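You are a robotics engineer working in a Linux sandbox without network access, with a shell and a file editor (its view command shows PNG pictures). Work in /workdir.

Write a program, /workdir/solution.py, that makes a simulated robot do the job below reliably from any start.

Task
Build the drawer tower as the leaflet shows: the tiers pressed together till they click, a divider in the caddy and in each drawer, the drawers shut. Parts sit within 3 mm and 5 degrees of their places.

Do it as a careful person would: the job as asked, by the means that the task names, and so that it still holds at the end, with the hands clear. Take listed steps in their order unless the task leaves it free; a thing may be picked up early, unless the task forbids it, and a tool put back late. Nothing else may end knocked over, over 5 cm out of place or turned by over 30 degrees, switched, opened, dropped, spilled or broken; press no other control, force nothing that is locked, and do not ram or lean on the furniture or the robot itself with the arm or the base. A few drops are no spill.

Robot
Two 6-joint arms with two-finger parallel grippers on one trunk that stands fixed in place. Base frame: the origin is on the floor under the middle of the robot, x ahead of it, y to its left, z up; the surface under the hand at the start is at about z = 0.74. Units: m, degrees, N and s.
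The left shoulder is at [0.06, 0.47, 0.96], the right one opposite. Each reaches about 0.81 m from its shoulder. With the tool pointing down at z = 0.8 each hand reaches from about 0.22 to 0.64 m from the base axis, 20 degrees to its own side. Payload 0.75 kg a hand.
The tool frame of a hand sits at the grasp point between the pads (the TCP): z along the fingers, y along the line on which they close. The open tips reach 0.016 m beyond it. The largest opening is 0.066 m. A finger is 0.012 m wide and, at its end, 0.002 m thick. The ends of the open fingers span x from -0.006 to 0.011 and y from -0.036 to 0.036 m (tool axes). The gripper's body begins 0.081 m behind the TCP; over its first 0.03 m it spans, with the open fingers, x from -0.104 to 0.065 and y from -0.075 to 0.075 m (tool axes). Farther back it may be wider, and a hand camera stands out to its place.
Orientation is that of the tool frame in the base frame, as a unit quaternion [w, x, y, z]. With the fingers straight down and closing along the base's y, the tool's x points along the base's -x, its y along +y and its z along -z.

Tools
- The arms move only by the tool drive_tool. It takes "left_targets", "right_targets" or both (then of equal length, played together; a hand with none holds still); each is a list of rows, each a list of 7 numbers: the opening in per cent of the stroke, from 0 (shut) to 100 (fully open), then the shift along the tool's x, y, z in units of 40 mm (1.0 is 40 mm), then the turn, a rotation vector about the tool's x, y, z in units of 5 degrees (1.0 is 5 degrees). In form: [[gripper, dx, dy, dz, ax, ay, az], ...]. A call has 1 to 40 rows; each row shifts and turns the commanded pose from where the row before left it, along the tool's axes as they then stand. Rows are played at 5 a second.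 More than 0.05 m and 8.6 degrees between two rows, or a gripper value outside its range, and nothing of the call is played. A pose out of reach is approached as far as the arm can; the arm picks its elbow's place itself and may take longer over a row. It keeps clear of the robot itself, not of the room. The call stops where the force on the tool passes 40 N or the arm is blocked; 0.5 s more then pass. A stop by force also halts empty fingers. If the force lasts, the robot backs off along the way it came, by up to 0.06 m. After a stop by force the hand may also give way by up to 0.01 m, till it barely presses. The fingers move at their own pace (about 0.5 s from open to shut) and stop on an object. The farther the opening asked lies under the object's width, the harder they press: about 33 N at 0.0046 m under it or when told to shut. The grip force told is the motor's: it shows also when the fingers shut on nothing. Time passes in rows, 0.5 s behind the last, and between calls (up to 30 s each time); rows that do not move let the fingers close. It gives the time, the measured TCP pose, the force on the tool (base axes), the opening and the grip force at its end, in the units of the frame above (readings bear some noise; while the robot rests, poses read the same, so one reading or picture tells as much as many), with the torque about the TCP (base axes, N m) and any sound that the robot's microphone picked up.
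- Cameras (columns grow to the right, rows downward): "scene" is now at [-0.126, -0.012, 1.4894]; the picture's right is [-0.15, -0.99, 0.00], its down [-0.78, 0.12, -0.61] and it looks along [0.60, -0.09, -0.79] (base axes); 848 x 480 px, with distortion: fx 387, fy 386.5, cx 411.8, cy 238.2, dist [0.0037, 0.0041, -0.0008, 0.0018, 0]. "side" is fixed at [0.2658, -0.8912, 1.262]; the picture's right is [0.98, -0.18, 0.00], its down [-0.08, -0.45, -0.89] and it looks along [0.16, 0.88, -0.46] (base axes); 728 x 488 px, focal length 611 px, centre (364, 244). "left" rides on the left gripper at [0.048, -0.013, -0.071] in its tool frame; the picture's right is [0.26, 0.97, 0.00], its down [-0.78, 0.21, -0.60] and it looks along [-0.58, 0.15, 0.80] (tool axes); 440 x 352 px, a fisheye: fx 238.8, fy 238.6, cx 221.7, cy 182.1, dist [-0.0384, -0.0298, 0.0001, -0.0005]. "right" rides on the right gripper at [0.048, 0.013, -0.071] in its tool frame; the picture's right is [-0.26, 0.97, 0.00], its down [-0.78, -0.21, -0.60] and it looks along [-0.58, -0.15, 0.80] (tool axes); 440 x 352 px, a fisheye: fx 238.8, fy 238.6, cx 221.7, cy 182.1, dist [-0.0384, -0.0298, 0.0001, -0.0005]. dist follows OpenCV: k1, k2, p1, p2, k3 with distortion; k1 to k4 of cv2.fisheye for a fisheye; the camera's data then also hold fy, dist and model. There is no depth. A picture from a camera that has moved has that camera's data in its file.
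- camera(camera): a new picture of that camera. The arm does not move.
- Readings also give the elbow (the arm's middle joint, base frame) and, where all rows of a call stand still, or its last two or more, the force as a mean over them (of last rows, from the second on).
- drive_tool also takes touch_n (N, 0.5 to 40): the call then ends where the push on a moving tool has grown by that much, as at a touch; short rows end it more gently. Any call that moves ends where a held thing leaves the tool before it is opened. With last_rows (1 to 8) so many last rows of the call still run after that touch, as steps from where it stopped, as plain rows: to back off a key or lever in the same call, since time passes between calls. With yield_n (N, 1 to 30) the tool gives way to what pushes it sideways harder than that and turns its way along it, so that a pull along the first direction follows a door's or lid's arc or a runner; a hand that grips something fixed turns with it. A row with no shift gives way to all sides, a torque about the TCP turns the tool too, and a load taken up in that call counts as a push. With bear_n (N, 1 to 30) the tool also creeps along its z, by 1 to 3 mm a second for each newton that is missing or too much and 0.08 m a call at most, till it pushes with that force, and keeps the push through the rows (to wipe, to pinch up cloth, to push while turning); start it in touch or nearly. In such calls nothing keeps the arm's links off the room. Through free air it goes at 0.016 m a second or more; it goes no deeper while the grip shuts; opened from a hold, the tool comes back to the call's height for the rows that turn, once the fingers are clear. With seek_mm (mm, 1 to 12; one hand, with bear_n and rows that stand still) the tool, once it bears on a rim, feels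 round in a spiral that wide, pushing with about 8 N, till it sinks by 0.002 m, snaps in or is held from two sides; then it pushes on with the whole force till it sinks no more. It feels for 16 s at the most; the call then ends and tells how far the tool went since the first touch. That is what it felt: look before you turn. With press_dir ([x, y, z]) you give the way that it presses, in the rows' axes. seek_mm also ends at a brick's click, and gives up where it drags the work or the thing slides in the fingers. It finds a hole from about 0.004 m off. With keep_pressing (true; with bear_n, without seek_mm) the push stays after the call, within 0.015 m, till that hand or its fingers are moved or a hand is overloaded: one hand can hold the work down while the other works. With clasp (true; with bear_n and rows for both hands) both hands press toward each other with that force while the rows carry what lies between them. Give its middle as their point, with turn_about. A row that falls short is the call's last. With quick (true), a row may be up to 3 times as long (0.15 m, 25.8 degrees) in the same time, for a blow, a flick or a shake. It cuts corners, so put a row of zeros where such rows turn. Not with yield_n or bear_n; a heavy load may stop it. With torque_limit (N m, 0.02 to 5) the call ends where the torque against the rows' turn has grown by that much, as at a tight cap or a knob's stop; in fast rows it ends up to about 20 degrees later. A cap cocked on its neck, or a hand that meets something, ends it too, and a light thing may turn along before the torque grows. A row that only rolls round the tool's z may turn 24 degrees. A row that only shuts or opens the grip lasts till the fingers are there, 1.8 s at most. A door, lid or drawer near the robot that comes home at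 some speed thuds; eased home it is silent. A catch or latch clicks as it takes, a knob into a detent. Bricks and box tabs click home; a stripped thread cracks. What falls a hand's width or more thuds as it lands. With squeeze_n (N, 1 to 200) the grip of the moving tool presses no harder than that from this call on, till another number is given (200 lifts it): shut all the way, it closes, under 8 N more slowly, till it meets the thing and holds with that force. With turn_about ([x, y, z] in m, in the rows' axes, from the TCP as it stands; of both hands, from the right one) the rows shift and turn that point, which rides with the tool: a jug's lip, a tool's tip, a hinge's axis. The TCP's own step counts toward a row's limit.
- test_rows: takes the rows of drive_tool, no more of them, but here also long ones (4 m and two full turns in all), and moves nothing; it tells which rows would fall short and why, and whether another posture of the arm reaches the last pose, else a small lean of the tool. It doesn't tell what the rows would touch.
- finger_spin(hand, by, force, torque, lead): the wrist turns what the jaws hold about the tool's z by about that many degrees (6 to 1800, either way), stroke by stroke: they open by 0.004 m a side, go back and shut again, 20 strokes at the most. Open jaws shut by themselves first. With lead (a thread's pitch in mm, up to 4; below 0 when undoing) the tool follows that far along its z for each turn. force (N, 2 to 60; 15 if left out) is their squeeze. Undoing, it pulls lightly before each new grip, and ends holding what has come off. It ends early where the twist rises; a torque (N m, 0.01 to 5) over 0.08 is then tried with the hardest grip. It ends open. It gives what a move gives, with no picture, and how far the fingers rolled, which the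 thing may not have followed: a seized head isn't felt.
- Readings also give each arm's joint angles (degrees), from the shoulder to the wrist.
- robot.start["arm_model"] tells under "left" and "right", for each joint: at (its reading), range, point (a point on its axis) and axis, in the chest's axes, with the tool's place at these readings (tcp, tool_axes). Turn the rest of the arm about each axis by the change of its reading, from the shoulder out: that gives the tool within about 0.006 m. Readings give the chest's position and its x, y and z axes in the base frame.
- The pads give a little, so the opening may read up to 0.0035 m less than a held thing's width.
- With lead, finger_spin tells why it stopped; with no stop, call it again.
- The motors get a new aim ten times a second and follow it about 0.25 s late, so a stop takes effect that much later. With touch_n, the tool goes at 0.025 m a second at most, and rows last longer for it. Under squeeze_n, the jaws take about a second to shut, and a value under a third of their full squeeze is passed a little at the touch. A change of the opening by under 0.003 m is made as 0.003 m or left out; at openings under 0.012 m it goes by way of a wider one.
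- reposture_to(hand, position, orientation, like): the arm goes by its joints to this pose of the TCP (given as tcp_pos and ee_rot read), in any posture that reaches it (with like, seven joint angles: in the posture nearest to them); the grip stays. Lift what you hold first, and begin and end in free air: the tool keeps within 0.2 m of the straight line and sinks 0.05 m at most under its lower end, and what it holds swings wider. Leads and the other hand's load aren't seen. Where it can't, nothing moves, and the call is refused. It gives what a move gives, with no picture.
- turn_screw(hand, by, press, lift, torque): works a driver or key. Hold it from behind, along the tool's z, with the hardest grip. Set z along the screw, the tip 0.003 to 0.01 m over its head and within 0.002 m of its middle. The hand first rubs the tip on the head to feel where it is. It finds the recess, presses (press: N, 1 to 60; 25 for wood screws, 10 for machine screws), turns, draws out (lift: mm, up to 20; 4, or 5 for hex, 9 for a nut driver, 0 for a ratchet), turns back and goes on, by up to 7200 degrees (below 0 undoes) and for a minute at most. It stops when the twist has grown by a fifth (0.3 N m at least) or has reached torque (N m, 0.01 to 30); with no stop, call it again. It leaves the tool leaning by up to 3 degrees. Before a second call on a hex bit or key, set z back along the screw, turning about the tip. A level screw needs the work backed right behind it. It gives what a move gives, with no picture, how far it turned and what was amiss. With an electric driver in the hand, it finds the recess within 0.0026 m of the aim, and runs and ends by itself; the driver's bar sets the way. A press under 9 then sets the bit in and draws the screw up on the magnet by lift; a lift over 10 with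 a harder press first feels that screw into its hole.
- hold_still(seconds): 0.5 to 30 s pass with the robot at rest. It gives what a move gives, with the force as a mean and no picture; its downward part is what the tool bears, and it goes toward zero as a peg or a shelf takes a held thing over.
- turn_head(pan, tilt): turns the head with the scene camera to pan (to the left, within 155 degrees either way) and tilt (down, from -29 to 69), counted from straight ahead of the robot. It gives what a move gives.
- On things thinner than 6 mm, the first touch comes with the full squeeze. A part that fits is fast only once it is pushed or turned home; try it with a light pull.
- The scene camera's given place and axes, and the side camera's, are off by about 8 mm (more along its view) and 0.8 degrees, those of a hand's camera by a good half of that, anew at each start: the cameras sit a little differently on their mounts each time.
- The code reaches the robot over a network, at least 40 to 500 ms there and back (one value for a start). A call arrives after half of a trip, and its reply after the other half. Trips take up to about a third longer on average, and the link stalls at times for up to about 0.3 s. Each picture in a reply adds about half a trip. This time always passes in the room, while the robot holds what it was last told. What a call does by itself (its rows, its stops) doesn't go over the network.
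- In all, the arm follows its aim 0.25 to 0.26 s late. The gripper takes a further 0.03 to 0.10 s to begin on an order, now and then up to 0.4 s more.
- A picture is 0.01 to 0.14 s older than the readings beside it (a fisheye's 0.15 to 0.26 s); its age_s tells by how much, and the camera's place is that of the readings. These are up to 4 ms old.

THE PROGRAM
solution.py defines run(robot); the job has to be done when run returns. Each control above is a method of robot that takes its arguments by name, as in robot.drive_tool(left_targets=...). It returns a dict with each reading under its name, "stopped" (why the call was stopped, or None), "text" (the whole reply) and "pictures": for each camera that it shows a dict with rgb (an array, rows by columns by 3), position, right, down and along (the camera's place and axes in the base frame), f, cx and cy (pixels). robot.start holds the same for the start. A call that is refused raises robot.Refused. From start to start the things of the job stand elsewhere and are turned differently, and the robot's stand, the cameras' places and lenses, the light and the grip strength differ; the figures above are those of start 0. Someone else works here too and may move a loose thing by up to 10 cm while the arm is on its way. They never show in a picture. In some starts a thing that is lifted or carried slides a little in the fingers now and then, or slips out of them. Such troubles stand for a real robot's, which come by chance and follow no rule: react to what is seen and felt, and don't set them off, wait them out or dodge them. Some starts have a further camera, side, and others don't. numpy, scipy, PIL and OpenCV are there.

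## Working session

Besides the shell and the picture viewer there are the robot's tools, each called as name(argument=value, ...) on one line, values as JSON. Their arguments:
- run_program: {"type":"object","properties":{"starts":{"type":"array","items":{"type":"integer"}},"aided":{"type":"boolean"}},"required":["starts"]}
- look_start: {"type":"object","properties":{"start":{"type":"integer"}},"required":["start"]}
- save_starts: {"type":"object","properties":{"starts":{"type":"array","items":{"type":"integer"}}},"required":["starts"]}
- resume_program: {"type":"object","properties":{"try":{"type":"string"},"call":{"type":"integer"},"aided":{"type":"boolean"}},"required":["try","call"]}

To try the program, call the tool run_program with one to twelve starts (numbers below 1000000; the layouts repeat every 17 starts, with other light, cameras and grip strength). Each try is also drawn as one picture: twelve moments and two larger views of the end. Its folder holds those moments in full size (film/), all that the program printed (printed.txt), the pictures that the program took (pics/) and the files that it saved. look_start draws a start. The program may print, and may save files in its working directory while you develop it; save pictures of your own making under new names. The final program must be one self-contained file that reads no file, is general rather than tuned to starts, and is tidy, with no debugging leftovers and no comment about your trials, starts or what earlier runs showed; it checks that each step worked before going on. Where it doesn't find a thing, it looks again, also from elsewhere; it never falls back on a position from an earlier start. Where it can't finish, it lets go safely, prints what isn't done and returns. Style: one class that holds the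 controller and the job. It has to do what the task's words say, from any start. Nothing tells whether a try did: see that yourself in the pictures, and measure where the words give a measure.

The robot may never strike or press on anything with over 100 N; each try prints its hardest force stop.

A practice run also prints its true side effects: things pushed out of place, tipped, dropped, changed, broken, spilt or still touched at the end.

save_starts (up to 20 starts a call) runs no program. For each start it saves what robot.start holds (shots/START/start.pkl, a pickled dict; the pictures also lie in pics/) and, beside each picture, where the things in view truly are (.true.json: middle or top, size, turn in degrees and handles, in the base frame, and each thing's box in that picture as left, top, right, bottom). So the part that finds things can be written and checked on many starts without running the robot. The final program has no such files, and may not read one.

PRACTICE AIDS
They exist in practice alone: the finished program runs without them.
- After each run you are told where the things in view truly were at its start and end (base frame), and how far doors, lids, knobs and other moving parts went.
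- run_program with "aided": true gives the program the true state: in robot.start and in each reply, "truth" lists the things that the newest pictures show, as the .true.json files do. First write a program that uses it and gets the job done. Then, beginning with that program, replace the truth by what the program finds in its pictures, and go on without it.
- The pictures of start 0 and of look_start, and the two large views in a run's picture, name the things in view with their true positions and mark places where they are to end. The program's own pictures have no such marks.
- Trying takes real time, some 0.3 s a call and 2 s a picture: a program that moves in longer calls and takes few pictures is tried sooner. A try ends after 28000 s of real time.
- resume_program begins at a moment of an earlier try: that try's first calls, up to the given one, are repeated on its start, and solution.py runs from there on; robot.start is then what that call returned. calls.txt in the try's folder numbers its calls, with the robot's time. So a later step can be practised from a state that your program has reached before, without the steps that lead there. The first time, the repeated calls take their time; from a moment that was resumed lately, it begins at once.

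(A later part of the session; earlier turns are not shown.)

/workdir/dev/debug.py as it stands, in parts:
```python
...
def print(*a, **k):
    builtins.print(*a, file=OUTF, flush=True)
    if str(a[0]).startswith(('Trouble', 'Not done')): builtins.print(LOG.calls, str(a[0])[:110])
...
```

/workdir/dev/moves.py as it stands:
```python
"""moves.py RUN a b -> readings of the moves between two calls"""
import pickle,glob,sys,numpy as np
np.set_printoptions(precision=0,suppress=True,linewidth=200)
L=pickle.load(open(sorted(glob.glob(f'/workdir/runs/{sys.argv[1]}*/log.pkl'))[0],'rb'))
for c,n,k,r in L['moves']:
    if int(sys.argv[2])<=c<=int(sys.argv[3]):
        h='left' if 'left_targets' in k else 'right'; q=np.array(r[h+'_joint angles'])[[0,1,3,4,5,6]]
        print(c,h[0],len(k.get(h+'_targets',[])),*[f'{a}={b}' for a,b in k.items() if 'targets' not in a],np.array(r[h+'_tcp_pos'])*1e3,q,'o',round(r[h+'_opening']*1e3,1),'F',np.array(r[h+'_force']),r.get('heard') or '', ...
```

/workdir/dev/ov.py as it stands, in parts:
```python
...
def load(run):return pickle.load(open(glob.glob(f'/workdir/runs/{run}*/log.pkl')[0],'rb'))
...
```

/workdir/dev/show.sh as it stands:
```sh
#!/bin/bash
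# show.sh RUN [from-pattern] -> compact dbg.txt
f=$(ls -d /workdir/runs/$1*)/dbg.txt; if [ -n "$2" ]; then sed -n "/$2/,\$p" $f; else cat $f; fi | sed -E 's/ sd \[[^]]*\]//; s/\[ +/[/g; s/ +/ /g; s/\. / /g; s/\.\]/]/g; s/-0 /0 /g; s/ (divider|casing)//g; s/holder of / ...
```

```bash
cd /workdir; cat dev/src/5_handling.py
```

```text
    # ------------------------------------------------------------ taking and putting

    def all_grips(self, name, hands=HANDS):
        """The pinches of a part's walls: the tool's pose in the part's axes as it takes it, and as it then holds it.

        A divider too far off for a square pinch is taken askew by its very top, and comes square as it leaves its slot.
        """
        node, choices = self.nodes[name], []
        thin, low = 'divider' in node.sort, node.sort == 'purple divider'
        for hand, (rank, (x, y, rim, along)), flip, lean, cant in itertools.product(
                hands, enumerate(node.kind.walls), (0, 180), (0, -10, 10, -20, 20, -30, 30, -40, 40),
                range(-35, 36, 7) if thin else (0,)):
            depth = (12 if low else 21) if abs(cant) < 10 else 7
            pinch = shift(x * MM, y * MM, (rim - depth / 2) * MM) @ turn('z', (along + flip) * DEG)
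            tool = shift(z=-depth / 2 * MM) @ turn('y', lean * DEG) @ DOWN @ pose(p=-TIP)
            choices.append(Record(hand=hand, hold=pinch @ tool, take=pinch @ turn('x', cant * DEG) @ tool,
                                  cost=0.15 * min(rank, 3) + (lean / 30)**2 + (cant / 10)**2))
        return choices

    def usable(self, name, T, choices, taking=False, limit=None):
        """Those grips that an arm reaches, clear of all else, when the part is at T; the best first."""
        world, fit = self.obstacles(None, moved={name: T}), []
        openings = (PINCH_OPEN if taking else RELEASE_OPEN,) + (() if 'divider' in name else (10 * MM,))
        for choice in sorted(choices, key=lambda choice: choice.cost):
            q = self.posture(choice.hand, T @ (choice.take if taking else choice.hold))
            if leeway(q) < (0 if taking else 4 * DEG):
                continue
            room = [self.clearance(self.spheres(choice.hand, q, opening, False), world) for opening in openings]
            if min(room) > 2 * MM:
                cost = choice.cost + (max(0, 55 * DEG - q[2]) / (25 * DEG))**2 + max(0, 1 - room[0] / (6 * MM))
                fit.append(Record(**{**vars(choice), 'cost': cost + 0.3 * (q[5] / np.pi)**2}))
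                if len(fit) == limit:
                    break
        return sorted(fit, key=lambda choice: choice.cost)

    def approach(self, name, wanted):
        """Brings open fingers over the best of the wanted grips, looking at the part on the way. Gives that grip."""
        choice = None
        for back in (70 * MM, 32 * MM, 32 * MM, 32 * MM):
            options = self.usable(name, self.place(name), wanted, True, 40)
            if not options:
                raise RuntimeError(f'there is no way to take the {name}')
            choice = next((c for c in options if choice and c.hand == choice.hand and c.take is choice.take), options[0])
            goal = self.place(name) @ choice.take
            self.arms[choice.hand].grip = STROKE
            self.travel(choice.hand, self.posture(choice.hand, goal @ shift(z=-back)))
            self.expect(choice.hand, name)
            if back < 50 * MM and (abs(gap(goal, self.place(name) @ choice.take)) < spread(8, 6)).all():
                return choice
        raise RuntimeError(f'the {name} does not stay in place')

    def pick(self, name, wanted):
        """Takes a part by the best of the wanted grips and lifts it."""
        choice = self.approach(name, wanted)
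        hand, goal = choice.hand, self.place(name) @ choice.take
        self.glide(hand, goal @ shift(z=-26 * MM), grip=PINCH_OPEN)
        self.glide(hand, goal @ shift(z=-7 * MM))
        self.creep(hand, goal, spread([2, 1.5, 2.01], 2))
        error = gap(goal, self.place(hand)) * [1, 0, 1, 0, 1, 0]
        up = self.place(name)[:3, 2]
        askew = not np.allclose(choice.take, choice.hold)
        if not 0.8 * MM < self.set_grip(hand, 0, squeeze_n=12 if askew else 200)[f'{hand}_opening'] < 9 * MM:
            self.nodes[name].sure = False
            self.set_grip(hand, PINCH_OPEN)
            raise RuntimeError(f'the fingers have missed the {name}')
        self.add(name, hand, inv(nudge(choice.hold, error)), spread(0.2, 0.2), self.nodes[name].sort)
        self.loosen(name, self.sliding(name, 2, 2.5))
        self.glide(hand, pose(p=up * 20 * MM) @ self.place(hand), 3 * MM)
        self.glide(hand, shift(z=25 * MM) @ self.place(hand) @ shift(z=-10 * MM), squeeze_n=200)

    def release(self, name, parent, height):
        """Lets go of a part that stands at that height in its new parent's axes, and draws the hand away."""
        hand = self.nodes[name].parent
        self.lay_flat(name, parent, height)
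        self.set_grip(hand, RELEASE_OPEN)
        self.withdraw(hand)

    def withdraw(self, hand, distance=50 * MM):
        self.glide(hand, self.place(hand) @ shift(z=-distance), 10 * MM)
        self.resync(hand)

    def put(self, name, T):
        """Sets a held box down on the board."""
        hand = self.nodes[name].parent
        self.travel(hand, self.posture(hand, T @ shift(z=30 * MM) @ self.place(hand, name)))
        self.settle(name, T @ shift(z=14 * MM), spread([3, 3, 4], 1.5))
        self.glide(name, T @ shift(z=-4 * MM), 4 * MM)
        self.release(name, 'board', -self.nodes[name].kind.low[2])
        self.set_grip(hand, STROKE)
        self.expect(hand, name)

    def footprints(self, names):
        return {name: apply(self.place(name), self.nodes[name].kind.coarse.points) for name in names}

    @staticmethod
    def within(points, T, low, high):
        local = apply(inv(T), points)[:, :2]
        return ((local > low) & (local < high)).all(1).any()

    def on_board(self, T, margin):
        return (abs(apply(inv(self.place('board')), T[:3, 3])[:2]) < BOARD - margin).all()

    def free_places(self, name, zones=(SITE,)):
        """Level poses for a box on free places of the board, off these zones round the tower; the handiest first."""
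        kind, here, board = self.nodes[name].kind, self.place(name), self.place('board')
        taken = [points[::4] for points in self.footprints(set(self.parts()) - set(self.family(name))).values()]
        taken += [apply(self.site, lattice(low + 5 * MM, high - 5 * MM, 0.02)) for low, high in zones]
        spots = apply(board, lattice(0.03 - BOARD, BOARD - 0.03, 0.012))
        reach = cdist(spots[:, :2], [SHOULDER[hand][:2] for hand in HANDS]).min(1)
        inside = (BOARD - abs(apply(inv(board), spots)[:, :2])).min(1)
        cost = np.linalg.norm(spots - here[:3, 3], axis=1) + 3 * np.maximum(0, reach - 0.48) + 3 * np.maximum(0, 0.06 - inside)
        places = []
        for angle in np.arange(0, 360, 15) * DEG:
            axes = turn('z', angle)[:3, :2]
            low, high = (spots @ axes + end[:2] for end in (kind.low, kind.high))
            room = np.maximum(low[:, None] - np.vstack(taken) @ axes, np.vstack(taken) @ axes - high[:, None]).max(2).min(1)
            swing = abs((angle - heading(here) + np.pi) % (2 * np.pi) - np.pi)
            total = cost + 0.03 * swing + 15 * np.maximum(0, 18 * MM - room)
            places += [(total[k], *spots[k, :2], angle) for k in np.flatnonzero(room > 6 * MM)]
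        return (self.level(*place[1:], -kind.low[2]) for place in sorted(places))

    def relocate(self, name, wanted, zones=(SITE,)):
        """Puts a box on a free place, if it can be on one where one of the wanted grips takes it."""
        now = self.usable(name, self.place(name), self.all_grips(name), True)
        places = list(self.free_places(name, zones)) if now else []
        for T in itertools.chain((T for T in places if self.usable(name, T, wanted, True, 1)), places):
            both = self.usable(name, T, now, limit=12)
            if both:
                self.pick(name, both)
                return self.put(name, T)
        raise RuntimeError(f'there is no way to bring the {name} to a free place')

    def present_grip(self, name):
        hand = self.nodes[name].parent
        return [Record(hand=hand, hold=self.place(hand, name), cost=0)]

    def set_down(self, name):
        for T in self.free_places(name):
            if self.usable(name, T, self.present_grip(name)):
                return self.put(name, T)
        raise RuntimeError(f'there is no free place for the {name}')

    def grips_for(self, name, uses, hands=HANDS):
        choices = self.all_grips(name, hands)
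        for T in uses:
            choices = self.usable(name, T, choices)
        return choices

    def fetch(self, name, uses, hands=HANDS):
        """Gets a box into a grip that will do at all the poses where it is to be used."""
        if self.nodes[name].parent in HANDS:
            if self.nodes[name].parent in hands and all(self.usable(name, T, self.present_grip(name)) for T in uses):
                return
            self.set_down(name)
        wanted = self.grips_for(name, uses, hands)
        if not self.usable(name, self.place(name), wanted, True, 1):
            self.relocate(name, wanted)
        self.pick(name, wanted)

    # ------------------------------------------------------------ fitting one part to another

    def bring(self, name, target, poses, focus, azimuth, distance, own=False):
        """Sets the other hand's camera to watch, and brings a held part to the first of its poses on the target.

        The focus and the azimuth of the view are in the target's axes.
        """
        hand, T = self.nodes[name].parent, self.place(target)
        postures = [self.posture(hand, T @ local @ self.place(hand, name)) for local in poses]
        coming = np.vstack([self.spheres(hand, q, RELEASE_OPEN) for q in postures])
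        azimuth += (0, 20, -20)[self.troubles % 3]
        self.watch(OTHER[hand], apply(T, focus), heading(T) + azimuth * DEG, 50 * DEG, distance, coming)
        self.expect(OTHER[hand], target)
        self.travel(hand, self.posture(hand, self.place(target) @ poses[0] @ self.place(hand, name)))
        self.loosen(name, self.sliding(name, 1, 1))
        self.observe(name, target, own)

    def observe(self, name, target, own=False):
        """Measures a held part and its target together. Gives the part's pose in the target's axes."""
        hand, seen = self.nodes[name].parent, set()
        parts = (name,) if self.covers(name, target) else (target, name)
        for camera in (OTHER[hand], hand)[:1 + own]:
            pic = self.snap(camera)
            self.loosen(name, self.sliding(name, 0.15, 0.15))
            seen |= {part for part in parts if self.see(pic, part)}
        for part in set(parts) - seen:
            raise RuntimeError(f'the {part} is not where it should be')
        return self.place(name, target)

    def covers(self, name, target):
        """Tells whether a tier hangs so close over another that it hides the rim."""
        return name in TIERS and self.place(name, target)[2, 3] < TIER + 60 * MM

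    def align(self, name, target, local, tolerance, own=False):
        """Moves a held part till the cameras show it at a pose on its target."""
        for _ in range(3):
            self.creep(name, self.place(target) @ local, tolerance)
            self.observe(name, target, own)
            if (abs(gap(self.place(name, target), local)) < 2.5 * tolerance).all():
                break

    def touched(self, name, target):
        """After a contact both the held part and the tower may have given way."""
        root = self.root(target)
        self.loosen(name, self.sliding(name, 0.7, 1))
        self.loosen(root, self.sliding(root, 1.5, 1))
```

```bash
cd /workdir; cat dev/src/6_job.py; cat dev/debug.py
```

```text
    # ------------------------------------------------------------ the leaflet's steps

    def find_parts(self):
        """Calibrates the hands' cameras, and finds the board and all parts."""
        for hand in HANDS:
            if not self.calibrate(hand, prepare(self.robot.start['pictures'][hand])):
                self.calibrate(hand, self.snap(hand))
        self.robot.turn_head(pan=0, tilt=50)
        for pic in self.overviews():
            if 'board' not in self.nodes:
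                self.add('board', None, find_board(pic, self.place(pic.camera)), spread([30, 30, 1.5], [0.1, 0.1, 3]))
                self.assume('board', pic.camera, self.place('board', pic.camera), spread([5, 5, 1e3], [1e3, 1e3, 1]))
            self.survey(pic)
            missing = [sort for sort, count in PARTS.items() if len(self.parts(sort)) < count]
            if not missing:
                break
        else:
            raise RuntimeError(f'a {missing[0]} is nowhere to be found')
        for name in sorted(self.loose(), key=lambda name: -abs(self.centre(name)[1])):
            if not self.nodes[name].sure or self.nodes[name].lead < CLEAR_LEAD:
                self.inspect(name)

    def blockers(self, site, prints):
        """The things on the tower's site and in the drawers' lane, but for one drawer that can be the first in."""
        on_site, in_lane = ([name for name, points in prints.items() if self.within(points, site, *zone)]
                            for zone in (SITE, LANE))
        spare = [name for name in in_lane if self.nodes[name].sort == 'drawer' and name not in on_site][:1]
        return [name for name in dict.fromkeys(on_site + in_lane) if name not in spare]

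    def choose_site(self):
        """A place for the tower that both arms reach well, its front to the left, with little to clear away."""
        prints = self.footprints(set(self.parts()) - {BASE})
        sites = []
        for x, y, a in itertools.product(np.arange(0.27, 0.47, 0.015), np.arange(-0.12, 0.121, 0.015), range(150, 211, 10)):
            T = self.level(x, y, a * DEG, PLUG)
            if self.on_board(T, 0.075):
                blockers = self.blockers(T, prints)
                if all(self.nodes[self.root(name)].sort != 'holder' for name in blockers):
                    reach = sum((max(0, np.linalg.norm((x, y) - SHOULDER[hand][:2]) - 0.53) / 0.04)**2 for hand in HANDS)
                    sites.append((len(blockers) + reach + ((a - 180) / 25)**2, T))
        if not sites:
            raise RuntimeError('there is no place for the tower')
        return min(sites, key=lambda site: site[0])[1]

    def clear_site(self):
        for name in self.blockers(self.site, self.footprints(set(self.loose()) - {BASE})):
            hand, use = ('left', shift(0, -OUT, FLOOR)) if 'drawer' in name else ('right', shift(z=2 * TIER))
            self.relocate(name, self.grips_for(name, [self.site @ use], (hand,)), (SITE, LANE))

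    def found_tower(self):
        """Stands the lowest casing where both arms can work on it."""
        if self.site is None:
            self.site = self.choose_site()
        for name in filter(None, map(self.held, HANDS)):
            self.set_down(name)
        self.clear_site()
        self.fetch(BASE, [self.site])
        self.put(BASE, self.site)

    def drawer_in(self, casing):
        return self.held(casing, 'drawer') or self.held(casing, 'shut drawer')

    def add_drawer(self, casing):
        if not self.drawer_in(casing):
            self.fit_drawer(casing)
        self.shut(casing)

    def add_divider(self, tier):
        box = self.drawer_in(tier) or tier
        if not self.held(box):
            self.fit_divider(box)
        if box != tier:
            self.shut(tier)

    def add_tier(self, name, lower):
        if self.nodes[name].parent != lower:
            self.clicks = 0
            self.stack(name, lower)
        if not self.clicks:
            self.press(name)

    def fit_drawer(self, casing):
        """Slides a drawer into a casing, most of the way."""
        name = self.held('left', 'drawer')
        if name is None:
            for other in filter(None, map(self.held, HANDS)):
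                self.set_down(other)
            self.clear_site()
            prints = self.footprints(self.loose('drawer'))
            name = min(prints, key=lambda n: (not self.within(prints[n], self.site, *LANE),
                                              np.linalg.norm(self.centre(n) - self.site[:3, 3])))
        entry, deep = shift(0, -OUT, FLOOR + 1.7 * MM), shift(0, -AJAR, FLOOR + 0.5 * MM)
        poses = [shift(0, -8 * MM, 22 * MM) @ entry, entry, deep, shift(z=50 * MM) @ deep]
        self.fetch(name, [self.place(casing) @ T for T in (entry, deep)], ('left',))
        tolerance = spread([0.7, 2, 0.9], [0.7, 0.8, 0.5])
        self.bring(name, casing, poses, (0, -0.07, 0.025), -90, 0.165)
        for _ in range(4):
            self.align(name, casing, shift(y=-8 * MM) @ entry, spread([1, 2, 1.2], 1))
            self.align(name, casing, entry, tolerance)
            self.settle(name, self.place(casing) @ entry, tolerance)
            self.glide(name, self.place(casing) @ shift(y=19 * MM) @ entry, 3 * MM)
            self.touched(name, casing)
            if self.observe(name, casing)[1, 3] > 13 * MM - OUT:
                break
            self.glide(name, self.place(casing) @ entry, 5 * MM)
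        else:
            raise RuntimeError(f'the {name} does not go into the {casing}')
        for T in (shift(y=-40 * MM) @ deep, deep):
            self.glide(name, self.place(casing) @ T, 4 * MM)
            self.touched(name, casing)
            depth = self.observe(name, casing)[1, 3]
        if depth < -AJAR - 8 * MM:
            raise RuntimeError(f'the {name} sticks in the {casing}')
        self.release(name, casing, FLOOR)

    def shut(self, casing):
        """Shuts a drawer by pinching its front to the casing's crossbar, which leaves the tower where it is."""
        name = self.drawer_in(casing)
        choices = [Record(hand=hand, hold=shift(x * MM, -57.8 * MM, 29 * MM) @ turn('z', flip * DEG) @ turn('y', lean * DEG)
                          @ DOWN @ pose(p=-TIP), cost=(lean / 30)**2 + (hand == 'right'))
                   for hand, x, flip, lean in itertools.product(HANDS, (-19, 19), (0, 180), (0, -15, 15, -30, 30))]
        reached = [(c.cost + 0.3 * np.linalg.norm(q - self.arms[c.hand].q), c) for c in choices
                   for q in [self.posture(c.hand, self.place(casing) @ c.hold)] if leeway(q) > 5 * DEG]
        if not reached:
            raise RuntimeError(f'the front of the {name} is out of reach')
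        choice = min(reached, key=lambda pair: pair[0])[1]
        hand, ajar = choice.hand, np.clip(self.place(name, casing)[1, 3], -40 * MM, 0)
        over = self.place(casing) @ shift(y=ajar / 2) @ choice.hold
        self.park(OTHER[hand])
        self.arms[hand].grip = min(STROKE, 32 * MM - ajar)
        self.travel(hand, self.posture(hand, over @ shift(z=-40 * MM)))
        self.glide(hand, over)
        self.glide(hand, self.place(casing) @ choice.hold, 3 * MM, grip=26 * MM)
        self.settle(hand, self.place(casing) @ choice.hold, spread([3, 1, 2.5], [2, 2, 1]))
        opening = self.set_grip(hand, 0, 5)[f'{hand}_opening']
        self.set_grip(hand, RELEASE_OPEN + 4 * MM)
        self.withdraw(hand)
        self.loosen(BASE, self.sliding(BASE, 1.5, 1.5))
        if opening > 7 * MM:
            raise RuntimeError(f'the {name} does not shut')
        self.add(name, casing, shift(0, -1 * MM, FLOOR), spread(0.2, 0.15), 'shut drawer')

    def fit_divider(self, box):
        """Lowers a divider into the slots of a drawer or the caddy."""
        sort = 'yellow divider' if box == 'caddy' else 'purple divider'
        y, ribs_top, rim = SLOT[self.nodes[box].sort]
        ways = [[shift(0, y, z) @ turn('z', flip) for z in (rim + 18 * MM, ribs_top + 5 * MM, FLOOR)] for flip in (0, np.pi)]
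        name = self.held('left', sort) or self.held('right', sort)
        if name is None:
            name = min(self.loose(sort), key=lambda name: self.centre(name)[0])
            self.pick(name, [grip for way in ways for grip in self.grips_for(name, [self.place(box) @ T for T in way])])
        hand = self.nodes[name].parent

        def handiness(way):
            q = self.posture(hand, self.place(box) @ way[-1] @ self.place(hand, name))
            return min(leeway(q), 10 * DEG) - 0.02 * abs(q[5])

        poses = max(ways, key=handiness)
        _, hover, seat = poses
        self.bring(name, box, poses, (0, y, ribs_top), -90 if hand == 'left' else 90, 0.165, True)
        tolerance = spread([0.7, 0.5, 1.5], [1, 1, 0.5])
        for x, y in ((0, 0), (0, 0), (1, 1), (-1, -1), (1, -1), (-1, 1)):
            self.align(name, box, shift(x * MM, y * MM, rim - ribs_top) @ hover, tolerance, True)
            self.align(name, box, shift(x * MM, y * MM) @ hover, tolerance, True)
            self.creep(name, self.place(box) @ shift(x * MM, y * MM, -2.5 * MM) @ hover, tolerance)
            self.glide(name, shift(z=-9 * MM) @ self.place(name), 3 * MM)
            self.touched(name, box)
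            ends = apply(self.observe(name, box, True), [[-0.04, 0, 0], [0.04, 0, 0]])
            if ends[:, 2].max() < ribs_top - 2.5 * MM:
                break
            self.glide(name, shift(z=rim - ribs_top + 22 * MM) @ self.place(name))
            self.touched(name, box)
            self.observe(name, box, True)
        else:
            raise RuntimeError(f'the {name} does not go into its slots')
        self.glide(name, self.place(box) @ shift(z=-2 * MM) @ seat, 3 * MM)
        self.release(name, box, FLOOR)
        self.add(name, box, seat, spread(0.2, 0.15), sort)
        self.loosen(BASE, self.sliding(BASE, 2, 2))
        self.expect(OTHER[hand], box)

    def stack(self, name, lower):
        """Sets a casing or the caddy on the tier below."""
        seat, tolerance = shift(z=TIER), spread([0.7, 0.7, 1.5], [0.8, 0.8, 0.5])
        hover = shift(z=PLUG + 5 * MM) @ seat
        poses = [shift(z=28 * MM) @ hover, hover, seat]
        self.fetch(name, [self.place(lower) @ seat], ('right',))
        self.bring(name, lower, poses, (0, 0, TIER + 35 * MM), 90, 0.19)
        self.align(name, lower, shift(z=14 * MM) @ hover, spread([1.2, 1.2, 2], 1))
        self.align(name, lower, hover, tolerance)
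        self.creep(name, self.place(lower) @ shift(z=-3 * MM) @ hover, tolerance)
        self.glide(name, shift(z=-11 * MM) @ self.place(name), 3 * MM)
        self.touched(name, lower)
        if (abs(gap(seat, self.observe(name, lower))) > spread([3, 3, 4.5], [3.5, 3.5, 3])).any():
            raise RuntimeError(f'the {name} sits on the rim of the {lower}')
        self.release(name, lower, TIER)
        self.add(name, lower, seat, spread(0.3, 0.2), name)
        self.loosen(BASE, self.sliding(BASE, 2, 2))
        self.expect('left', lower)

    def press(self, name):
        """Presses on the middle of a tier's floor with shut fingers till it clicks."""
        T, hand = self.place(name), 'right'
        arm, away = self.arms[hand], np.arctan2(*(T[:2, 3] - SHOULDER[hand][:2])[::-1])
        for lean in (0, 10, 20, 30):
            tool = pose(p=apply(T, [0, -0.012 * (name == 'caddy'), FLOOR])) @ turn('z', away) @ turn('y', -lean * DEG) @ DOWN @ pose(p=-TIP)
            if self.posture(hand, tool)[2] > 50 * DEG:
                break
        self.park(OTHER[hand])
        arm.grip = 0
        self.travel(hand, self.posture(hand, shift(z=80 * MM) @ tool))
        self.glide(hand, shift(z=15 * MM) @ tool)
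        self.creep(hand, shift(z=4 * MM) @ tool, spread([2, 2, 2.1], 3))
        free = self.glide(hand, tool, 3 * MM)[f'{hand}_force'][2]
        _, places, axes = chain(hand, arm.q)
        per_newton = np.cross(axes, apply(tool, TIP) - places) @ [0, 0, -1] / STIFFNESS
        asked, felt = 0, free
        while not self.clicks and felt < 33 and asked < 45:
            more = np.clip((34 - felt) / 2, 2, 5)
            reply = self.drive(hand, [arm.q + per_newton * more] * 2)
            asked, felt = asked + more, reply[f'{hand}_force'][2]
        print('>>> press', free, asked, reply[f'{hand}_force'], gap(tool, self.place(hand)) / spread(1, 1))
        self.drive(hand, [arm.q - per_newton * asked * k / 6 for k in range(1, 7)])
        self.glide(hand, shift(z=80 * MM) @ self.place(hand))
        self.resync(hand)
        self.loosen(BASE, self.sliding(BASE, 3, 2))
        if not self.clicks:
            raise RuntimeError(f'the {name} does not click')

    def get_clear(self):
        """Takes both hands out of any contact, and looks at what they hold."""
        for hand, arm in self.arms.items():
            self.resync(hand)
            name = self.held(hand)
            if self.clearance(self.spheres(hand, arm.q, arm.opening), self.obstacles()) < 12 * MM:
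                if name is None:
                    self.set_grip(hand, max(arm.grip, RELEASE_OPEN))
                    self.withdraw(hand)
                    continue
                x, y, _ = self.place(name, BASE)[:3, 3]
                if self.nodes[name].sort == 'drawer' and abs(x) < 20 * MM and -OUT - 8 * MM < y < 0:
                    self.glide(name, self.place(name) @ shift(y=-OUT - 8 * MM - y), 5 * MM)
                self.glide(hand, shift(z=60 * MM) @ self.place(hand))
            if name:
                self.loosen(name, self.sliding(name, 5, 8))
                self.measure(self.snap(hand), name)

    def attempt(self, step, *arguments):
        """Does a step, after a trouble anew from how things then stand. Gives whether it is done."""
        for again in range(TRIES):
            try:
                if again:
                    self.get_clear()
                if self.done:
                    self.review()
                step(*arguments)
                return True
            except (RuntimeError, self.robot.Refused) as trouble:
                print(f'Trouble: {trouble}.')
                self.troubles += 1
                if self.site is not None and self.nodes[BASE].parent == 'board':
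                    self.nodes[BASE].sure = False
        return False

    def build(self):
        steps = [('finding the parts', self.find_parts), ('setting up the white casing', self.found_tower)]
        for lower, upper in zip(TIERS, TIERS[1:]):
            steps += [(f'the drawer in the {lower}', self.add_drawer, lower),
                      (f'the divider in the {lower}', self.add_divider, lower),
                      (f'the {upper} on the {lower}', self.add_tier, upper, lower)]
        steps += [('the divider in the caddy', self.add_divider, TIERS[-1]), ('the last look', self.park)]
        while self.done < len(steps) and self.attempt(*steps[self.done][1:]):
            self.done += 1
        if self.done < len(steps):
            print('Not done: ' + ', '.join(step[0] for step in steps[self.done:]) + '.')


def run(robot):
    TowerBuilder(robot).build()


# ======== debugging layer (dev only)
import pickle, time, traceback, os, builtins
RESUME = None
OUTF = open('dbg.txt', 'w')
def print(*a, **k):
    builtins.print(*a, file=OUTF, flush=True)
    if str(a[0]).startswith(('Trouble', 'Not done')): builtins.print(LOG.calls, str(a[0])[:110])
np.set_printoptions(precision=2, suppress=True, linewidth=200)
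KNAME = {id(k): n for n, k in KINDS.items()}
LOG = Record(pics=[], fits=[], calls=0, tag='', truth=None, moves=[], drives=[], t=0)
_locate, _prepare = locate, prepare
def show6(s): return np.round(s / spread(1, 1), 1)
def prepare(data):
    pic = _prepare(data); pic.index = len(LOG.pics); LOG.pics.append((dict(data), LOG.truth)); return pic
def locate(pic, group, others, guesses, covariance):
    t = time.process_time(); fit = _locate(pic, group, others, guesses, covariance)
    LOG.fits.append(dict(pic=pic.index, group=[(KNAME[id(k)], T) for k, T in group], others=[(KNAME[id(k)], T) for k, T in others],
                         guesses=guesses, cov=covariance, T=fit and fit.T, score=fit and fit.score, size=fit and fit.size, tag=LOG.tag, secs=time.process_time() - t))
    return fit
class Spy:
    def __init__(s, robot): s._r = robot; s.start = robot.start; s.Refused = robot.Refused; LOG.truth = robot.start.get('truth')
    def __getattr__(s, name):
        def call(**k):
            r = getattr(s._r, name)(**k); LOG.calls += 1
            if name == 'camera': LOG.truth = r.get('truth')
            else:
                LOG.t = r.get('t'); LOG.moves.append((LOG.calls, name, k, {a: b for a, b in r.items() if a not in ('pictures', 'truth')}))
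                odd = [l for l in r['text'].split('\n') if l and not l.startswith(('left_', 'right_', 't:', 'chest', 'head pan', 'left joints allow', 'right joints allow', 'stops so far'))]
                if odd: print('   !!', LOG.calls, odd)
            return r
        return call
class Debug(TowerBuilder):
    def truth_error(s, name):
        node = s.nodes[name]; sort = node.sort
        if sort == 'holder': name = s.family(name)[-1]; node = s.nodes[name]; sort = node.sort
        if not LOG.truth or sort == 'holder': return ''
        things = LOG.truth['things'] if isinstance(LOG.truth, dict) else LOG.truth
        if isinstance(things, dict): things = [t for v in things.values() for t in (v['things'] if isinstance(v, dict) else v)]
        c = apply(s.place(name), {'drawer': [0, -.0118, .02], 'shut drawer': [0, -.0118, .02], 'caddy': [0, 0, .0285]}.get(sort, (node.kind.low + node.kind.high) / 2))
        near = [t for t in things if all(w in t['name'] for w in sort.replace('shut', '').split())]
        if not near: return ''
        t = min(near, key=lambda t: np.linalg.norm(c - t['centre'])); m = 180 if 'divider' in sort else 360
        s.terr = (c - t['centre']) * 1e3
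        return f"T {np.round((c - t['centre']) * 1e3, 1)} {(heading(s.place(name)) / DEG - t['yaw'] + m / 2) % m - m / 2:.1f} {np.arccos(min(1, s.place(name)[2, 2])) / DEG:.1f}/{t['tilt']}"
    def measure(s, pic, name, *a, **k):
        LOG.tag = name; n = len(LOG.fits); before = s.place(name, pic.camera); sd = np.sqrt(np.diag(s.doubt(name, pic.camera)))
        s.surprise = 0; ok = super().measure(pic, name, *a, **k)
        print(f"  c{LOG.calls} p{pic.index} f{n} {pic.camera[:5]} {name}: {'ok' if ok else 'NO'}", ' '.join(f"{f['score'] or 0:.2f}/{f['size'] or 0:.0f}" for f in LOG.fits[n:]),
              f's{s.surprise:.0f}', show6(gap(before, s.place(name, pic.camera))), 'sd', show6(sd), s.truth_error(name))
        return ok
    def orient(s, pic, name):
        before = s.nodes[name].lead; T = s.nodes[name].T; super().orient(pic, name)
        if s.nodes[name].lead != before: print(f"  lead {name} {s.nodes[name].lead:.2f}", 'flipped' * bool(abs(T - s.nodes[name].T).max() > 1))
    def drive(s, hand, path, *a, **k):
        arm = s.arms[hand]; before = arm.q, arm.way, arm.aim
        r = super().drive(hand, path, *a, **k)
        LOG.drives.append((LOG.calls, hand, *before, np.array(path), arm.q, arm.way, arm.aim)); return r
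    def observe(s, name, target, *a):
        T = super().observe(name, target, *a); e = []
        for n in (name, target if target in TIERS else s.nodes[target].parent):
            s.terr = None; s.truth_error(n); e.append(s.terr)
        print(f'> c{LOG.calls} rel', show6(gap(pose(), T @ (turn('z', np.pi) if T[0, 0] < 0 else pose()))), 'off', None if e[0] is None or e[1] is None else np.round((e[0] - e[1]) @ s.place(target)[:3, :3], 1))
        return T
    def checkpoint(s, tag):
        print(f'== {tag}: call {LOG.calls} t {LOG.t}')
        state = {k: v for k, v in s.__dict__.items() if k != 'robot' and not callable(v)}
        pickle.dump(state, open(f'state_{LOG.calls}.pkl', 'wb'))
    def restore(s, path):
        s.__dict__.update(pickle.load(open(path, 'rb')))
        for n in s.nodes.values(): n.kind = KINDS.get(n.sort)
def traced_method(name):
    def method(s, *a, **k):
        if name == 'attempt': s.checkpoint(f'{a[0].__name__} {list(a[1:])}')
        else: print(f'- c{LOG.calls} {name}', [x for x in a if isinstance(x, str)])
        return getattr(TowerBuilder, name)(s, *a, **k)
    method.__name__ = name
    return method
STEPS = ('attempt', 'fit_drawer', 'fit_divider', 'stack', 'shut', 'press', 'get_clear', 'find', 'set_down')
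for _n in STEPS + ('inspect', 'pick', 'put', 'relocate', 'align', 'release', 'recover'):
    if hasattr(TowerBuilder, _n) and _n not in Debug.__dict__: setattr(Debug, _n, traced_method(_n))
def run(robot):
    t = time.process_time()
    if RESUME:
        b = Debug.__new__(Debug); b.robot = Spy(robot); b.restore(RESUME); LOG.calls = int(RESUME.split('_')[-1][:-4])
    else: b = Debug(Spy(robot))
    try: experiment(b)
    except Exception: print(traceback.format_exc()[-700:]); builtins.print(traceback.format_exc().splitlines()[-1])
    b.checkpoint('end'); print('cpu', time.process_time() - t, 'pics', len(LOG.pics))
    pickle.dump(LOG.__dict__, open('log.pkl', 'wb'))
def experiment(b): b.build()
```

```bash
cd /workdir; ls runs; python dev/moves.py 018 522 539 | cut -c1-220; W=200 dev/show.sh 018 | tail -32
```

```text
002_start16
003_start0
004_start14
005_start0
006_start0
007_start0
007_start3
007_start7
008_start1
009_start1
010_start1
011_start1
012_start1
013_start1
014_start1
015_start1
016_start1
017_start2
018_start2
522 l 10 [418.  48. 885.] [53. 41. 62. -8. 72. 54.] o 2.1 F [-10.  13.  -1.]  
524 l 10 [415.   9. 885.] [55. 49. 47. -8. 79. 56.] o 2.1 F [-11.  17.  -2.]  
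526 l 1 [416.   8. 886.] [55. 49. 46. -8. 80. 56.] o 16.0 F [-11.  18.  -0.]  
527 l 5 [406.   8. 932.] [56. 47. 41. -8. 87. 55.] o 16.1 F [ 2. -3. -6.]  
528 r 29 [ 327. -440. 1080.] [  7. -28. 114.  -1.  77.   7.] o 65.9 F [6. 0. 6.]  
529 l 6 [377.  -2. 936.] [56. 52. 31.  0. 98. 55.] o 54.1 F [-11.  17.  -3.]  
530 l 6 [377.  -3. 893.] [56. 52. 40.  1. 89. 55.] o 54.1 F [ 2. -2.  4.]  
531 l 4 [377. -11. 893.] [57. 55. 34.  0. 92. 56.] o 26.0 F [-13.  19.  -3.]  
532 l 1 [376. -14. 892.] [57. 55. 33.  1. 92. 56.] o 26.0 F [-2.  4.  2.]  
533 l 1 [376. -13. 891.] [57. 55. 34.  0. 92. 56.] o 25.8 F [-6.  6. -0.]  
534 l 5 [376. -12. 892.] [57. 55. 33.  0. 93. 56.] o 4.0 F [-12.  19.  -2.]  
535 l 1 [376. -12. 892.] [57. 55. 33.  0. 93. 56.] o 19.9 F [ 5. -8.  2.]  
536 l 5 [358.  16. 881.] [ 57.  62.  23.   0. 109.  56.] o 20.1 F [-5.  9.  2.]  
537 l 40 [ 351.  419. 1085.] [ 11. -20. 107.  -1.  81.  11.] o 19.9 F [ 8. -2.  6.]  
538 l 3 [ 328.  440. 1081.] [  7. -27. 113.  -1.  79.   8.] o 19.9 F [ 6. -2.  5.]  
 c549 p85 f217 left white: ok 0.56/166 0.56/168 s2 [-0.9 2.3 -1.6 0.2 -0.3 0.1] T [5.3 6.2 0.1] -0.3 0.5/0
- c549 fit_divider ['drawer 1']
- c549 pick ['purple 3']
 c551 p86 f219 left purple 3: ok 0.67/22 s2 [1.1 -3.6 1.1 -0.4 -0.1 1.1] T [1.1 4 0.1] 0.9 0.2/0
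 c553 p87 f220 left purple 3: ok 0.62/26 s0 [0.1 0 -1.2 0.1 -0.1 -0.1] T [1.3 3.9 0 ] 0.8 0.3/0
 !! 559 ['stopped in row 6 (left hand): the force on the tool passed its limit at 40 N (the readings are from after the stop); the commanded pose is now the measured one']
Trouble: the left arm stopped: stopped in row 6 (left hand): the force on the tool passed its limit at 40 N (the readings are from after the stop); the commanded pose is now the measured one.
- c559 get_clear []
 !! 560 ['stopped in row 5 (left hand): the force on the tool passed its limit at 40 N (the readings are from after the stop); the commanded pose is now the measured one']
Trouble: the left arm stopped: stopped in row 5 (left hand): the force on the tool passed its limit at 40 N (the readings are from after the stop); the commanded pose is now the measured one.
- c560 get_clear []
 !! 561 ['stopped in row 8 (left hand): the force on the tool passed its limit at 40 N (the readings are from after the stop); the commanded pose is now the measured one']
Trouble: the left arm stopped: stopped in row 8 (left hand): the force on the tool passed its limit at 40 N (the readings are from after the stop); the commanded pose is now the measured one.
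- c561 get_clear []
 !! 562 ['stopped in row 7 (left hand): the held thing left the tool; the commanded pose is now the measured one']
Trouble: the purple 3 has slipped out of the fingers.
- c562 get_clear []
 c564 p88 f221 scene caddy: ok 0.66/44 s193 [0 0 0 0 0 -0] T [-0.3 -5.3 1.9] -1.5 0.4/0
- c564 find ['white']
- c564 inspect ['white']
 c566 p89 f222 left white: ok 0.45/146 0.51/161 s37 [14.6 2 -0.6 0.2 -1.6 -0.6] T [13.2 2.6 1.7] -2.2 0.6/0
 c568 p90 f224 left white: ok 0.59/305 0.59/276 s81 [6.9 2.1 0 1.1 -0.7 1.2] T [12.5 2.6 2.3] -2.3 0.7/0
- c568 inspect ['purple 3']
 c570 p91 f226 left purple 3: ok 0.62/25 s1 [-7 7.5 0.3 0 0 -0.4] T [5.7 4.1 0 ] -0.0 0.1/0
- c570 fit_divider ['drawer 1']
- c570 pick ['purple 3']
 c572 p92 f227 left purple 3: ok 0.47/31 0.47/31 s1 [-0.5 0.1 -1.9 0.2 -0.1 0.6] T [6.3 3.2 0 ] 0.5 0.1/0
 c574 p93 f229 left purple 3: NO 0.42/40 0.42/40 s0 [0 0 0 0 0 0] T [6.3 3.2 0 ] 0.5 0.1/0
Trouble: the purple 3 is not where it should be.
Not done: the in the teal, the caddy on the teal, the in the caddy, the last look.
== end: call 574 t 1045.0
cpu 43.673006691 pics 94
```

```bash
cd /workdir; python dev/moves.py 018 549 563 | cut -c1-220; python - <<'E'
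import pickle,sys,numpy as np
L=pickle.load(open('runs/018_start2/log.pkl','rb')) if __import__('os').path.exists('runs/018_start2/log.pkl') else None
for c,n,k,r in L['moves']:
    if 556<=c<=562: print(c,{a:b for a,b in k.items() if 'targets' not in a}, r['left_finger_force'], r['left_wrist_torque'], r['left_opening'])
E
ls runs/018_start2/pics | tail -30
```

```text
550 l 12 [592. 100. 845.] [ 34.  49.  58.   2.  44. -71.] o 65.9 F [-13.  10.   1.]  
552 l 4 [612.  92. 816.] [ 35.  57.  50.  -1.  44. -68.] o 65.9 F [-11.   7.   3.]  
554 l 2 [612.  89. 808.] [ 35.  58.  49.  -1.  44. -68.] o 28.1 F [-16.  11.   2.]  
555 l 3 [618.  83. 790.] [ 35.  62.  43.  -0.  46. -69.] o 28.1 F [-19.  12.   3.]  
556 l 1 [621.  84. 788.] [ 35.  63.  42.  -1.  46. -68.] o 28.1 F [-18.  12.   3.]  
557 l 1 [624.  83. 786.] [ 35.  64.  40.  -1.  46. -68.] o 28.1 F [-19.  13.   2.]  
558 l 1 squeeze_n=12 [624.  83. 784.] [ 35.  65.  40.  -1.  46. -68.] o 6.7 F [-3.  3.  3.]  
559 l 7 [623.  83. 785.] [ 35.  64.  40.  -1.  47. -68.] o 6.3 F [ 2. -1. -2.]  stopped in row 6 (left hand): 
560 l 8 [619.  87. 785.] [ 35.  64.  41.  -1.  48. -67.] o 6.1 F [ 7. -4.  1.]  stopped in row 5 (left hand): 
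561 l 8 [612.  93. 789.] [ 35.  64.  40.  -1.  53. -67.] o 4.6 F [-0.  0.  1.]  stopped in row 8 (left hand): 
562 l 8 [610.  95. 822.] [ 34.  61.  38.  -1.  58. -67.] o 0.8 F [11. -7.  1.]  stopped in row 7 (left hand): 
563 l 38 [ 328.  438. 1079.] [  8. -27. 114.  -2.  78.   8.] o 0.8 F [ 7. -2.  3.]  
556 {} 0.1 [-0.25, -0.18, 0.03] 0.0281
557 {} 0.0 [-0.19, -0.17, 0.0] 0.0281
558 {'squeeze_n': 12} 20.9 [0.03, 0.46, 0.08] 0.0067
559 {} 19.8 [0.18, 0.48, -0.05] 0.0063
560 {} 13.8 [0.23, 0.4, 0.05] 0.0061
561 {} 12.5 [-0.08, -0.05, 0.04] 0.0046
562 {} 0.0 [0.12, 0.29, 0.06] 0.0008
574_right.json
574_right.png
589_scene.json
589_scene.png
591_right.json
591_right.png
593_right.json
593_right.png
595_right.json
595_right.png
597_scene.json
597_scene.png
599_left.json
599_left.png
601_left.json
601_left.png
603_left.json
603_left.png
614_scene.json
614_scene.png
616_left.json
616_left.png
618_left.json
618_left.png
620_left.json
620_left.png
622_left.json
622_left.png
624_left.json
624_left.png
```

```bash
cd /workdir; cat dev/show.sh dev/ov.py | head -60; W=190 dev/show.sh 018 | awk '/== add_drawer/{p=1} /== add_divider/{p=0} p' | head -75
```

```text
#!/bin/bash
# show.sh RUN [from-pattern] -> compact dbg.txt
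f=$(ls -d /workdir/runs/$1*)/dbg.txt; if [ -n "$2" ]; then sed -n "/$2/,\$p" $f; else cat $f; fi | sed -E 's/ sd \[[^]]*\]//; s/\[ +/[/g; s/ +/ /g; s/\. / /g; s/\.\]/]/g; s/-0 /0 /g; s/ (divider|casing)//g; s/holder of /H-/' | cut -c1-${W:-170}
"""ov.py RUN f1 f2 ... [-z zoom] [-r refit with current code] [-raw] -> tmp/ov.png: fits overlaid, cropped."""
import sys,pickle,glob,numpy as np,cv2
sys.path.insert(0,'/workdir/tmp')
from core import *
def load(run):return pickle.load(open(glob.glob(f'/workdir/runs/{run}*/log.pkl')[0],'rb'))
def kinds(l):return [(KINDS[k],T) for k,T in l]
def refit(L,i):
    f=L['fits'][i];return locate(prepare(L['pics'][f['pic']][0]),kinds(f['group']),kinds(f['others']),f['guesses'],f['cov'])
def tile(L,i,size=420,re=False,raw=False,pad=25):
    f=L['fits'][i];pic=prepare(L['pics'][f['pic']][0]);T=f['T'] if f['T'] is not None else f['guesses'][0];sc=f['score']
    if re:
        r=refit(L,i);T,sc=(r.T,r.score) if r else (T,0)
    bodies=[(k.fine,T@l) for k,l in kinds(f['group'])]+[(k.fine,l) for k,l in kinds(f['others'])]
    fo=trace(pic,bodies,len(f['group']),3)
    uv=fo.uv if fo else project(pic,T[None,:3,3])
    lo,hi=uv.min(0)-pad,uv.max(0)+pad;c=(lo+hi)/2;z=size/(hi-lo).max()
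    M=np.array([[z,0,size/2-z*c[0]],[0,z,size/2-z*c[1]]])
    img=np.clip(pic.rgb*(150/pic.level),0,255).astype(np.uint8)
    im=cv2.warpAffine(img[...,::-1].copy(),M,(size,size),flags=cv2.INTER_CUBIC)
    if fo and not raw:
        for p,s in zip(uv,fo.score[:,6]):
            cv2.circle(im,tuple(np.rint((M@[*p,1])*8).astype(int)),9,(0,255,0) if s>.45 else (0,0,255),-1,cv2.LINE_AA,3)
    cv2.putText(im,f"f{i} p{f['pic']} {f['tag'][-16:]} {sc or 0:.2f}",(3,14),0,.45,(0,255,255),1,cv2.LINE_AA)
    return im
def sheet(ts,cols=3,name='ov'):
    ts=ts+[np.zeros_like(ts[0])]*(-len(ts)%min(cols,len(ts)))
    cv2.imwrite(f'/workdir/tmp/{name}.png',np.vstack([np.hstack(ts[i:i+cols]) for i in range(0,len(ts),cols)]))
if __name__=='__main__':
    a=sys.argv[1:];L=load(a[0]);ts=[]
    for x in a[1:]:
        if x[0]=='-':continue
        if x[0]=='p':
            pic=prepare(L['pics'][int(x[1:])][0]);im=np.clip(pic.rgb*(150/pic.level),0,255).astype(np.uint8)[...,::-1]
            z=420/im.shape[1];ts.append(cv2.warpAffine(im.copy(),np.array([[z,0,0],[0,z,30.]]),(420,420)));cv2.putText(ts[-1],x,(3,14),0,.45,(0,255,255),1)
        else:ts.append(tile(L,int(x.rstrip('r')),re='-r' in a,raw=x[-1]=='r'))
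    sheet(ts)
== add_drawer ['pink']: call 281 t 506.8
 c283 p19 f32 scene white: ok 0.70/73 s2 [-1.4 0 0.3 0 -0.2 0 ] 
 c283 p19 f33 scene teal: NO 0.09/46 s0 [0 0 0 0 0 0] T [6.6 89.1 -0.5] -0.3 0.1/0
 c283 p19 f34 scene caddy: ok 0.74/44 s0 [0.1 -0.2 0.2 -0.1 0 0 ] T [4.1 3 1.2] 0.5 0.5/0
 c283 p19 f35 scene drawer 1: ok 0.69/40 s0 [0.1 0 0 0 0 0 ] T [3.9 4.3 -2 ] 1.3 0.9/0
 c283 p19 f36 scene drawer 3: ok 0.59/37 s0 [0 0 0 0 0 0] T [4.3 3.6 -0.2] 1.1 0.3/0
- c283 find ['teal']
- c284 inspect ['teal']
 lead teal 0.02 flipped
 c286 p21 f42 right teal: ok 0.66/124 0.66/124 s1 [1.6 -2.1 -1 0.3 0.2 1.8] T [3 2.7 -0.4] -0.5 0.1/0
 lead teal 0.03 
 c288 p22 f46 right teal: ok 0.64/127 0.64/127 s0 [-0.1 0.5 -0.1 0 -0.1 0 ] T [3.3 2.5 -0.4] -0.5 0.1/0
 lead teal 0.10 
 c290 p23 f50 right teal: ok 0.63/130 0.63/130 s2 [-0.2 0.9 -0.5 0.3 0.2 0.1] T [3.4 2.5 -0.3] -0.7 0.1/0
- c290 fit_drawer ['pink']
- c290 pick ['drawer 3']
 c292 p24 f52 left drawer 3: ok 0.77/79 s3 [2.1 -0.9 0.5 0.2 0 -0.4] T [3.6 3.8 -0.2] 1.1 0.2/0
 c294 p25 f53 left drawer 3: ok 0.76/95 s2 [0.3 0.5 0.7 0.3 0 -0.2] T [3 4.2 -0.2] 1.1 0.2/0
 c304 p26 f54 right white: ok 0.80/111 s1 [0.2 -0.7 -2.1 0.1 0 -0.4] T [3 1.6 0 ] 0.6 0.2/0
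 c306 p27 f55 right white: ok 0.79/111 s1 [0.4 0.3 -0.2 0 0 -0.1] T [3 1.5 0 ] 0.5 0.2/0
 c306 p27 f56 right drawer 3: ok 0.71/64 0.71/64 s0 [0 -0.8 -0.9 0.1 0.5 0 ] T [2.2 2.6 -0.8] -0.2 1.4/1
> c306 rel [1 -129.6 27.4 -0.3 1.1 -0.8] off [0.6 -1.2 0.1]
- c306 align ['drawer 3', 'pink']
 c308 p28 f58 right white: ok 0.77/106 s1 [0 0.1 0 0 0 -0.1] T [3 1.5 0.1] 0.5 0.2/0
 c308 p28 f59 right drawer 3: ok 0.60/62 0.62/60 s2 [1.1 -0.7 -1.6 -0.1 -0.6 0.3] T [2.2 2.2 -1.2] 0.4 0.3/1
> c308 rel [0.4 -126.1 2.9 -0.2 0 0.9] off [0.7 -0.8 -0.3]
- c308 align ['drawer 3', 'pink']
 c315 p29 f61 right white: ok 0.80/110 s3 [0 -0.1 0 -0.1 0 0 ] T [3 1.4 0.1] 0.4 0.2/0
 c315 p29 f62 right drawer 3: ok 0.62/56 0.62/56 s4 [1.2 -1.4 -1.6 -0.2 -1 0.5] T [0.4 3.7 -3.9] 1.3 1.9/1
> c315 rel [1 -118.7 2.2 -0.5 -1.9 0.9] off [2.4 -2.4 -2.9]
 c319 p30 f64 right white: ok 0.64/79 0.78/91 s60 [0.3 11.9 0.1 0 0 -0.7] T [2.7 2.6 0.1] -0.4 0.2/0
 c319 p30 f66 right drawer 3: ok 0.61/54 0.63/54 s1 [-0.2 0.4 0.4 0 0 -0.3] T [1 3.7 -2.4] 0.1 0.2/1
> c319 rel [-1.8 -112.5 8.6 0 -0.1 0.5] off [1.5 -1.2 -1.5]
- c320 align ['drawer 3', 'pink']
 c325 p31 f68 right white: ok 0.71/89 0.72/85 s12 [0 0.7 0 0 0 -0.1] T [2.7 1.8 0.1] -0.5 0.2/0
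 c325 p31 f70 right drawer 3: ok 0.59/55 0.58/64 s2 [1.5 -2.5 -1.8 -0.4 -0.9 0.2] T [0.4 4.7 -4.3] 0.5 0.8/1
> c325 rel [1.7 -128.2 2.8 -0.2 -0.9 0 ] off [2.2 -2.9 -3.4]
- c325 align ['drawer 3', 'pink']
 c329 p32 f72 right white: ok 0.75/87 s5 [0 0.2 0 -0.1 0 -0.1] T [2.7 1.5 0.1] -0.6 0.2/0
 c329 p32 f73 right drawer 3: ok 0.61/59 0.65/62 s5 [-1.2 1.9 1.6 0.3 0.9 -0.2] T [2.3 3.1 -2.7] 0.7 1.8/2
> c329 rel [-0.9 -117.6 5.6 1.2 1.4 0.3] off [0.3 -1.8 -1.8]
 c335 p33 f75 right white: ok 0.69/70 0.80/77 s56 [-0.5 11.5 0 0.1 0 -0.3] T [3.1 1 0 ] 0.1 0.2/0
 c335 p33 f77 right drawer 3: ok 0.66/44 0.64/44 s0 [0.2 -0.7 -0.5 -0.1 0 0 ] T [1.6 2.8 -2.3] 0.6 0.3/1
> c335 rel [0.2 -113.1 5.1 0.1 0.1 0.5] off [1.4 -1.9 -1.3]
- c336 align ['drawer 3', 'pink']
 c341 p34 f79 right white: ok 0.72/77 s81 [0 -0.2 0 0 0 0 ] T [3.1 2.2 0 ] 0.1 0.2/0
 c341 p34 f80 right drawer 3: ok 0.58/53 0.58/53 s12 [1 -1 -2.8 -0.8 -0.9 -0.2] T [0.4 4 -4.8] -0.2 1.0/1
> c341 rel [1.1 -127.3 1.4 -0.8 -0.7 -0.3] off [2.6 -1.8 -3.8]
- c341 align ['drawer 3', 'pink']
 c347 p35 f82 right white: ok 0.71/79 0.71/77 s1 [0 0.2 0 0 0 0 ] T [3.1 2 0 ] 0.0 0.2/0
 c347 p35 f84 right drawer 3: ok 0.65/63 0.65/62 s6 [-1.2 1.3 1.9 0.1 0.6 -0.6] T [2 2 -1.9] -0.7 1.8/3
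> c347 rel [-1.3 -119 6.7 0.6 1.5 -0.8] off [0.9 0 -1 ]
 c350 p36 f86 right white: ok 0.73/79 s2 [0 0.1 0 0 0 0 ] T [3.1 1.8 0 ] 0.0 0.2/0
 c350 p36 f87 right drawer 3: ok 0.66/62 0.67/62 s2 [-0.8 -0.1 0.4 0.1 0.3 0 ] T [2.5 1.8 -1.8] -0.8 1.9/3
> c350 rel [-0.9 -120 4.8 0.6 1.6 0.1] off [0.4 0 -0.8]
 c354 p37 f89 right white: ok 0.78/68 s6 [-0.1 3.6 0 0 0 -0.5] T [3.1 1.2 0 ] -0.5 0.2/0
 c354 p37 f90 right drawer 3: ok 0.56/65 0.57/64 s3 [0.1 -0.1 0.3 0.2 0.8 0.2] T [2.5 1.7 -1.9] 0.4 0.9/1
> c354 rel [1.1 -104.8 3.6 0 0.8 0.9] off [0.6 -0.6 -0.9]
 c356 p38 f92 right white: ok 0.80/70 s0 [0 0.1 0 0 0 0 ] T [3.1 1 0 ] -0.5 0.2/0
 c356 p38 f93 right drawer 3: ok 0.60/73 0.62/69 s1 [-0.1 0.2 0.3 0.1 -0.1 0.3] T [2.7 1.8 -0.8] 0.6 0.1/0
> c356 rel [-0.7 -61 2.7 0.1 -0.2 0.1] off [0.3 -0.8 0.1]
 c358 p39 f95 right white: ok 0.78/63 s0 [-0.2 -0.5 0.1 0 0 0.1] T [2.3 1.5 0.1] -0.4 0.2/0
 c358 p39 f96 right drawer 3: ok 0.56/48 0.56/47 s2 [-0.4 0.7 1.1 0.2 -0.6 0.4] T [3.7 0.7 -0.1] 1.0 0.7/0
> c358 rel [-0.5 -21.3 4.4 0.2 -0.9 0.5] off [-1.6 0.8 0.8]
- c358 release ['drawer 3', 'pink']
- c360 shut ['pink']
== add_drawer ['teal']: call 465 t 824.0
 c467 p62 f157 scene white: ok 0.70/95 s0 [-0.4 1.1 0 0.1 0 -0.1] 
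 c467 p62 f158 scene caddy: ok 0.75/44 s0 [0.1 -0.2 0.2 0 0 0 ] T [3 3.9 1.7] 0.6 0.5/0
 c467 p62 f159 scene drawer 1: ok 0.70/40 s0 [0.1 0 -0.1 0 0 0 ] T [2.9 4.9 -2.5] 1.4 0.9/0
- c467 fit_drawer ['teal']
- c467 pick ['drawer 1']
 c469 p63 f160 left drawer 1: ok 0.76/97 s3 [-2 -1.2 1.5 -0.2 0.4 -0.5] T [2.6 4.5 -1.8] 1.2 0.8/0
 c471 p64 f161 left drawer 1: ok 0.74/97 s1 [-0.3 -0.5 0.5 0 0.1 -0.2] T [2.5 4.4 -1.7] 1.2 0.7/0
 c479 p65 f162 right white: ok 0.78/131 s4 [0.2 1.8 -1.8 0.4 0.2 -0.4] T [3.3 1.7 0.2] 0.1 0.1/0
```

```bash
cd /workdir; python dev/ov.py 018 p29 62 62r p34 80 80r
```

```text
(no output)
```

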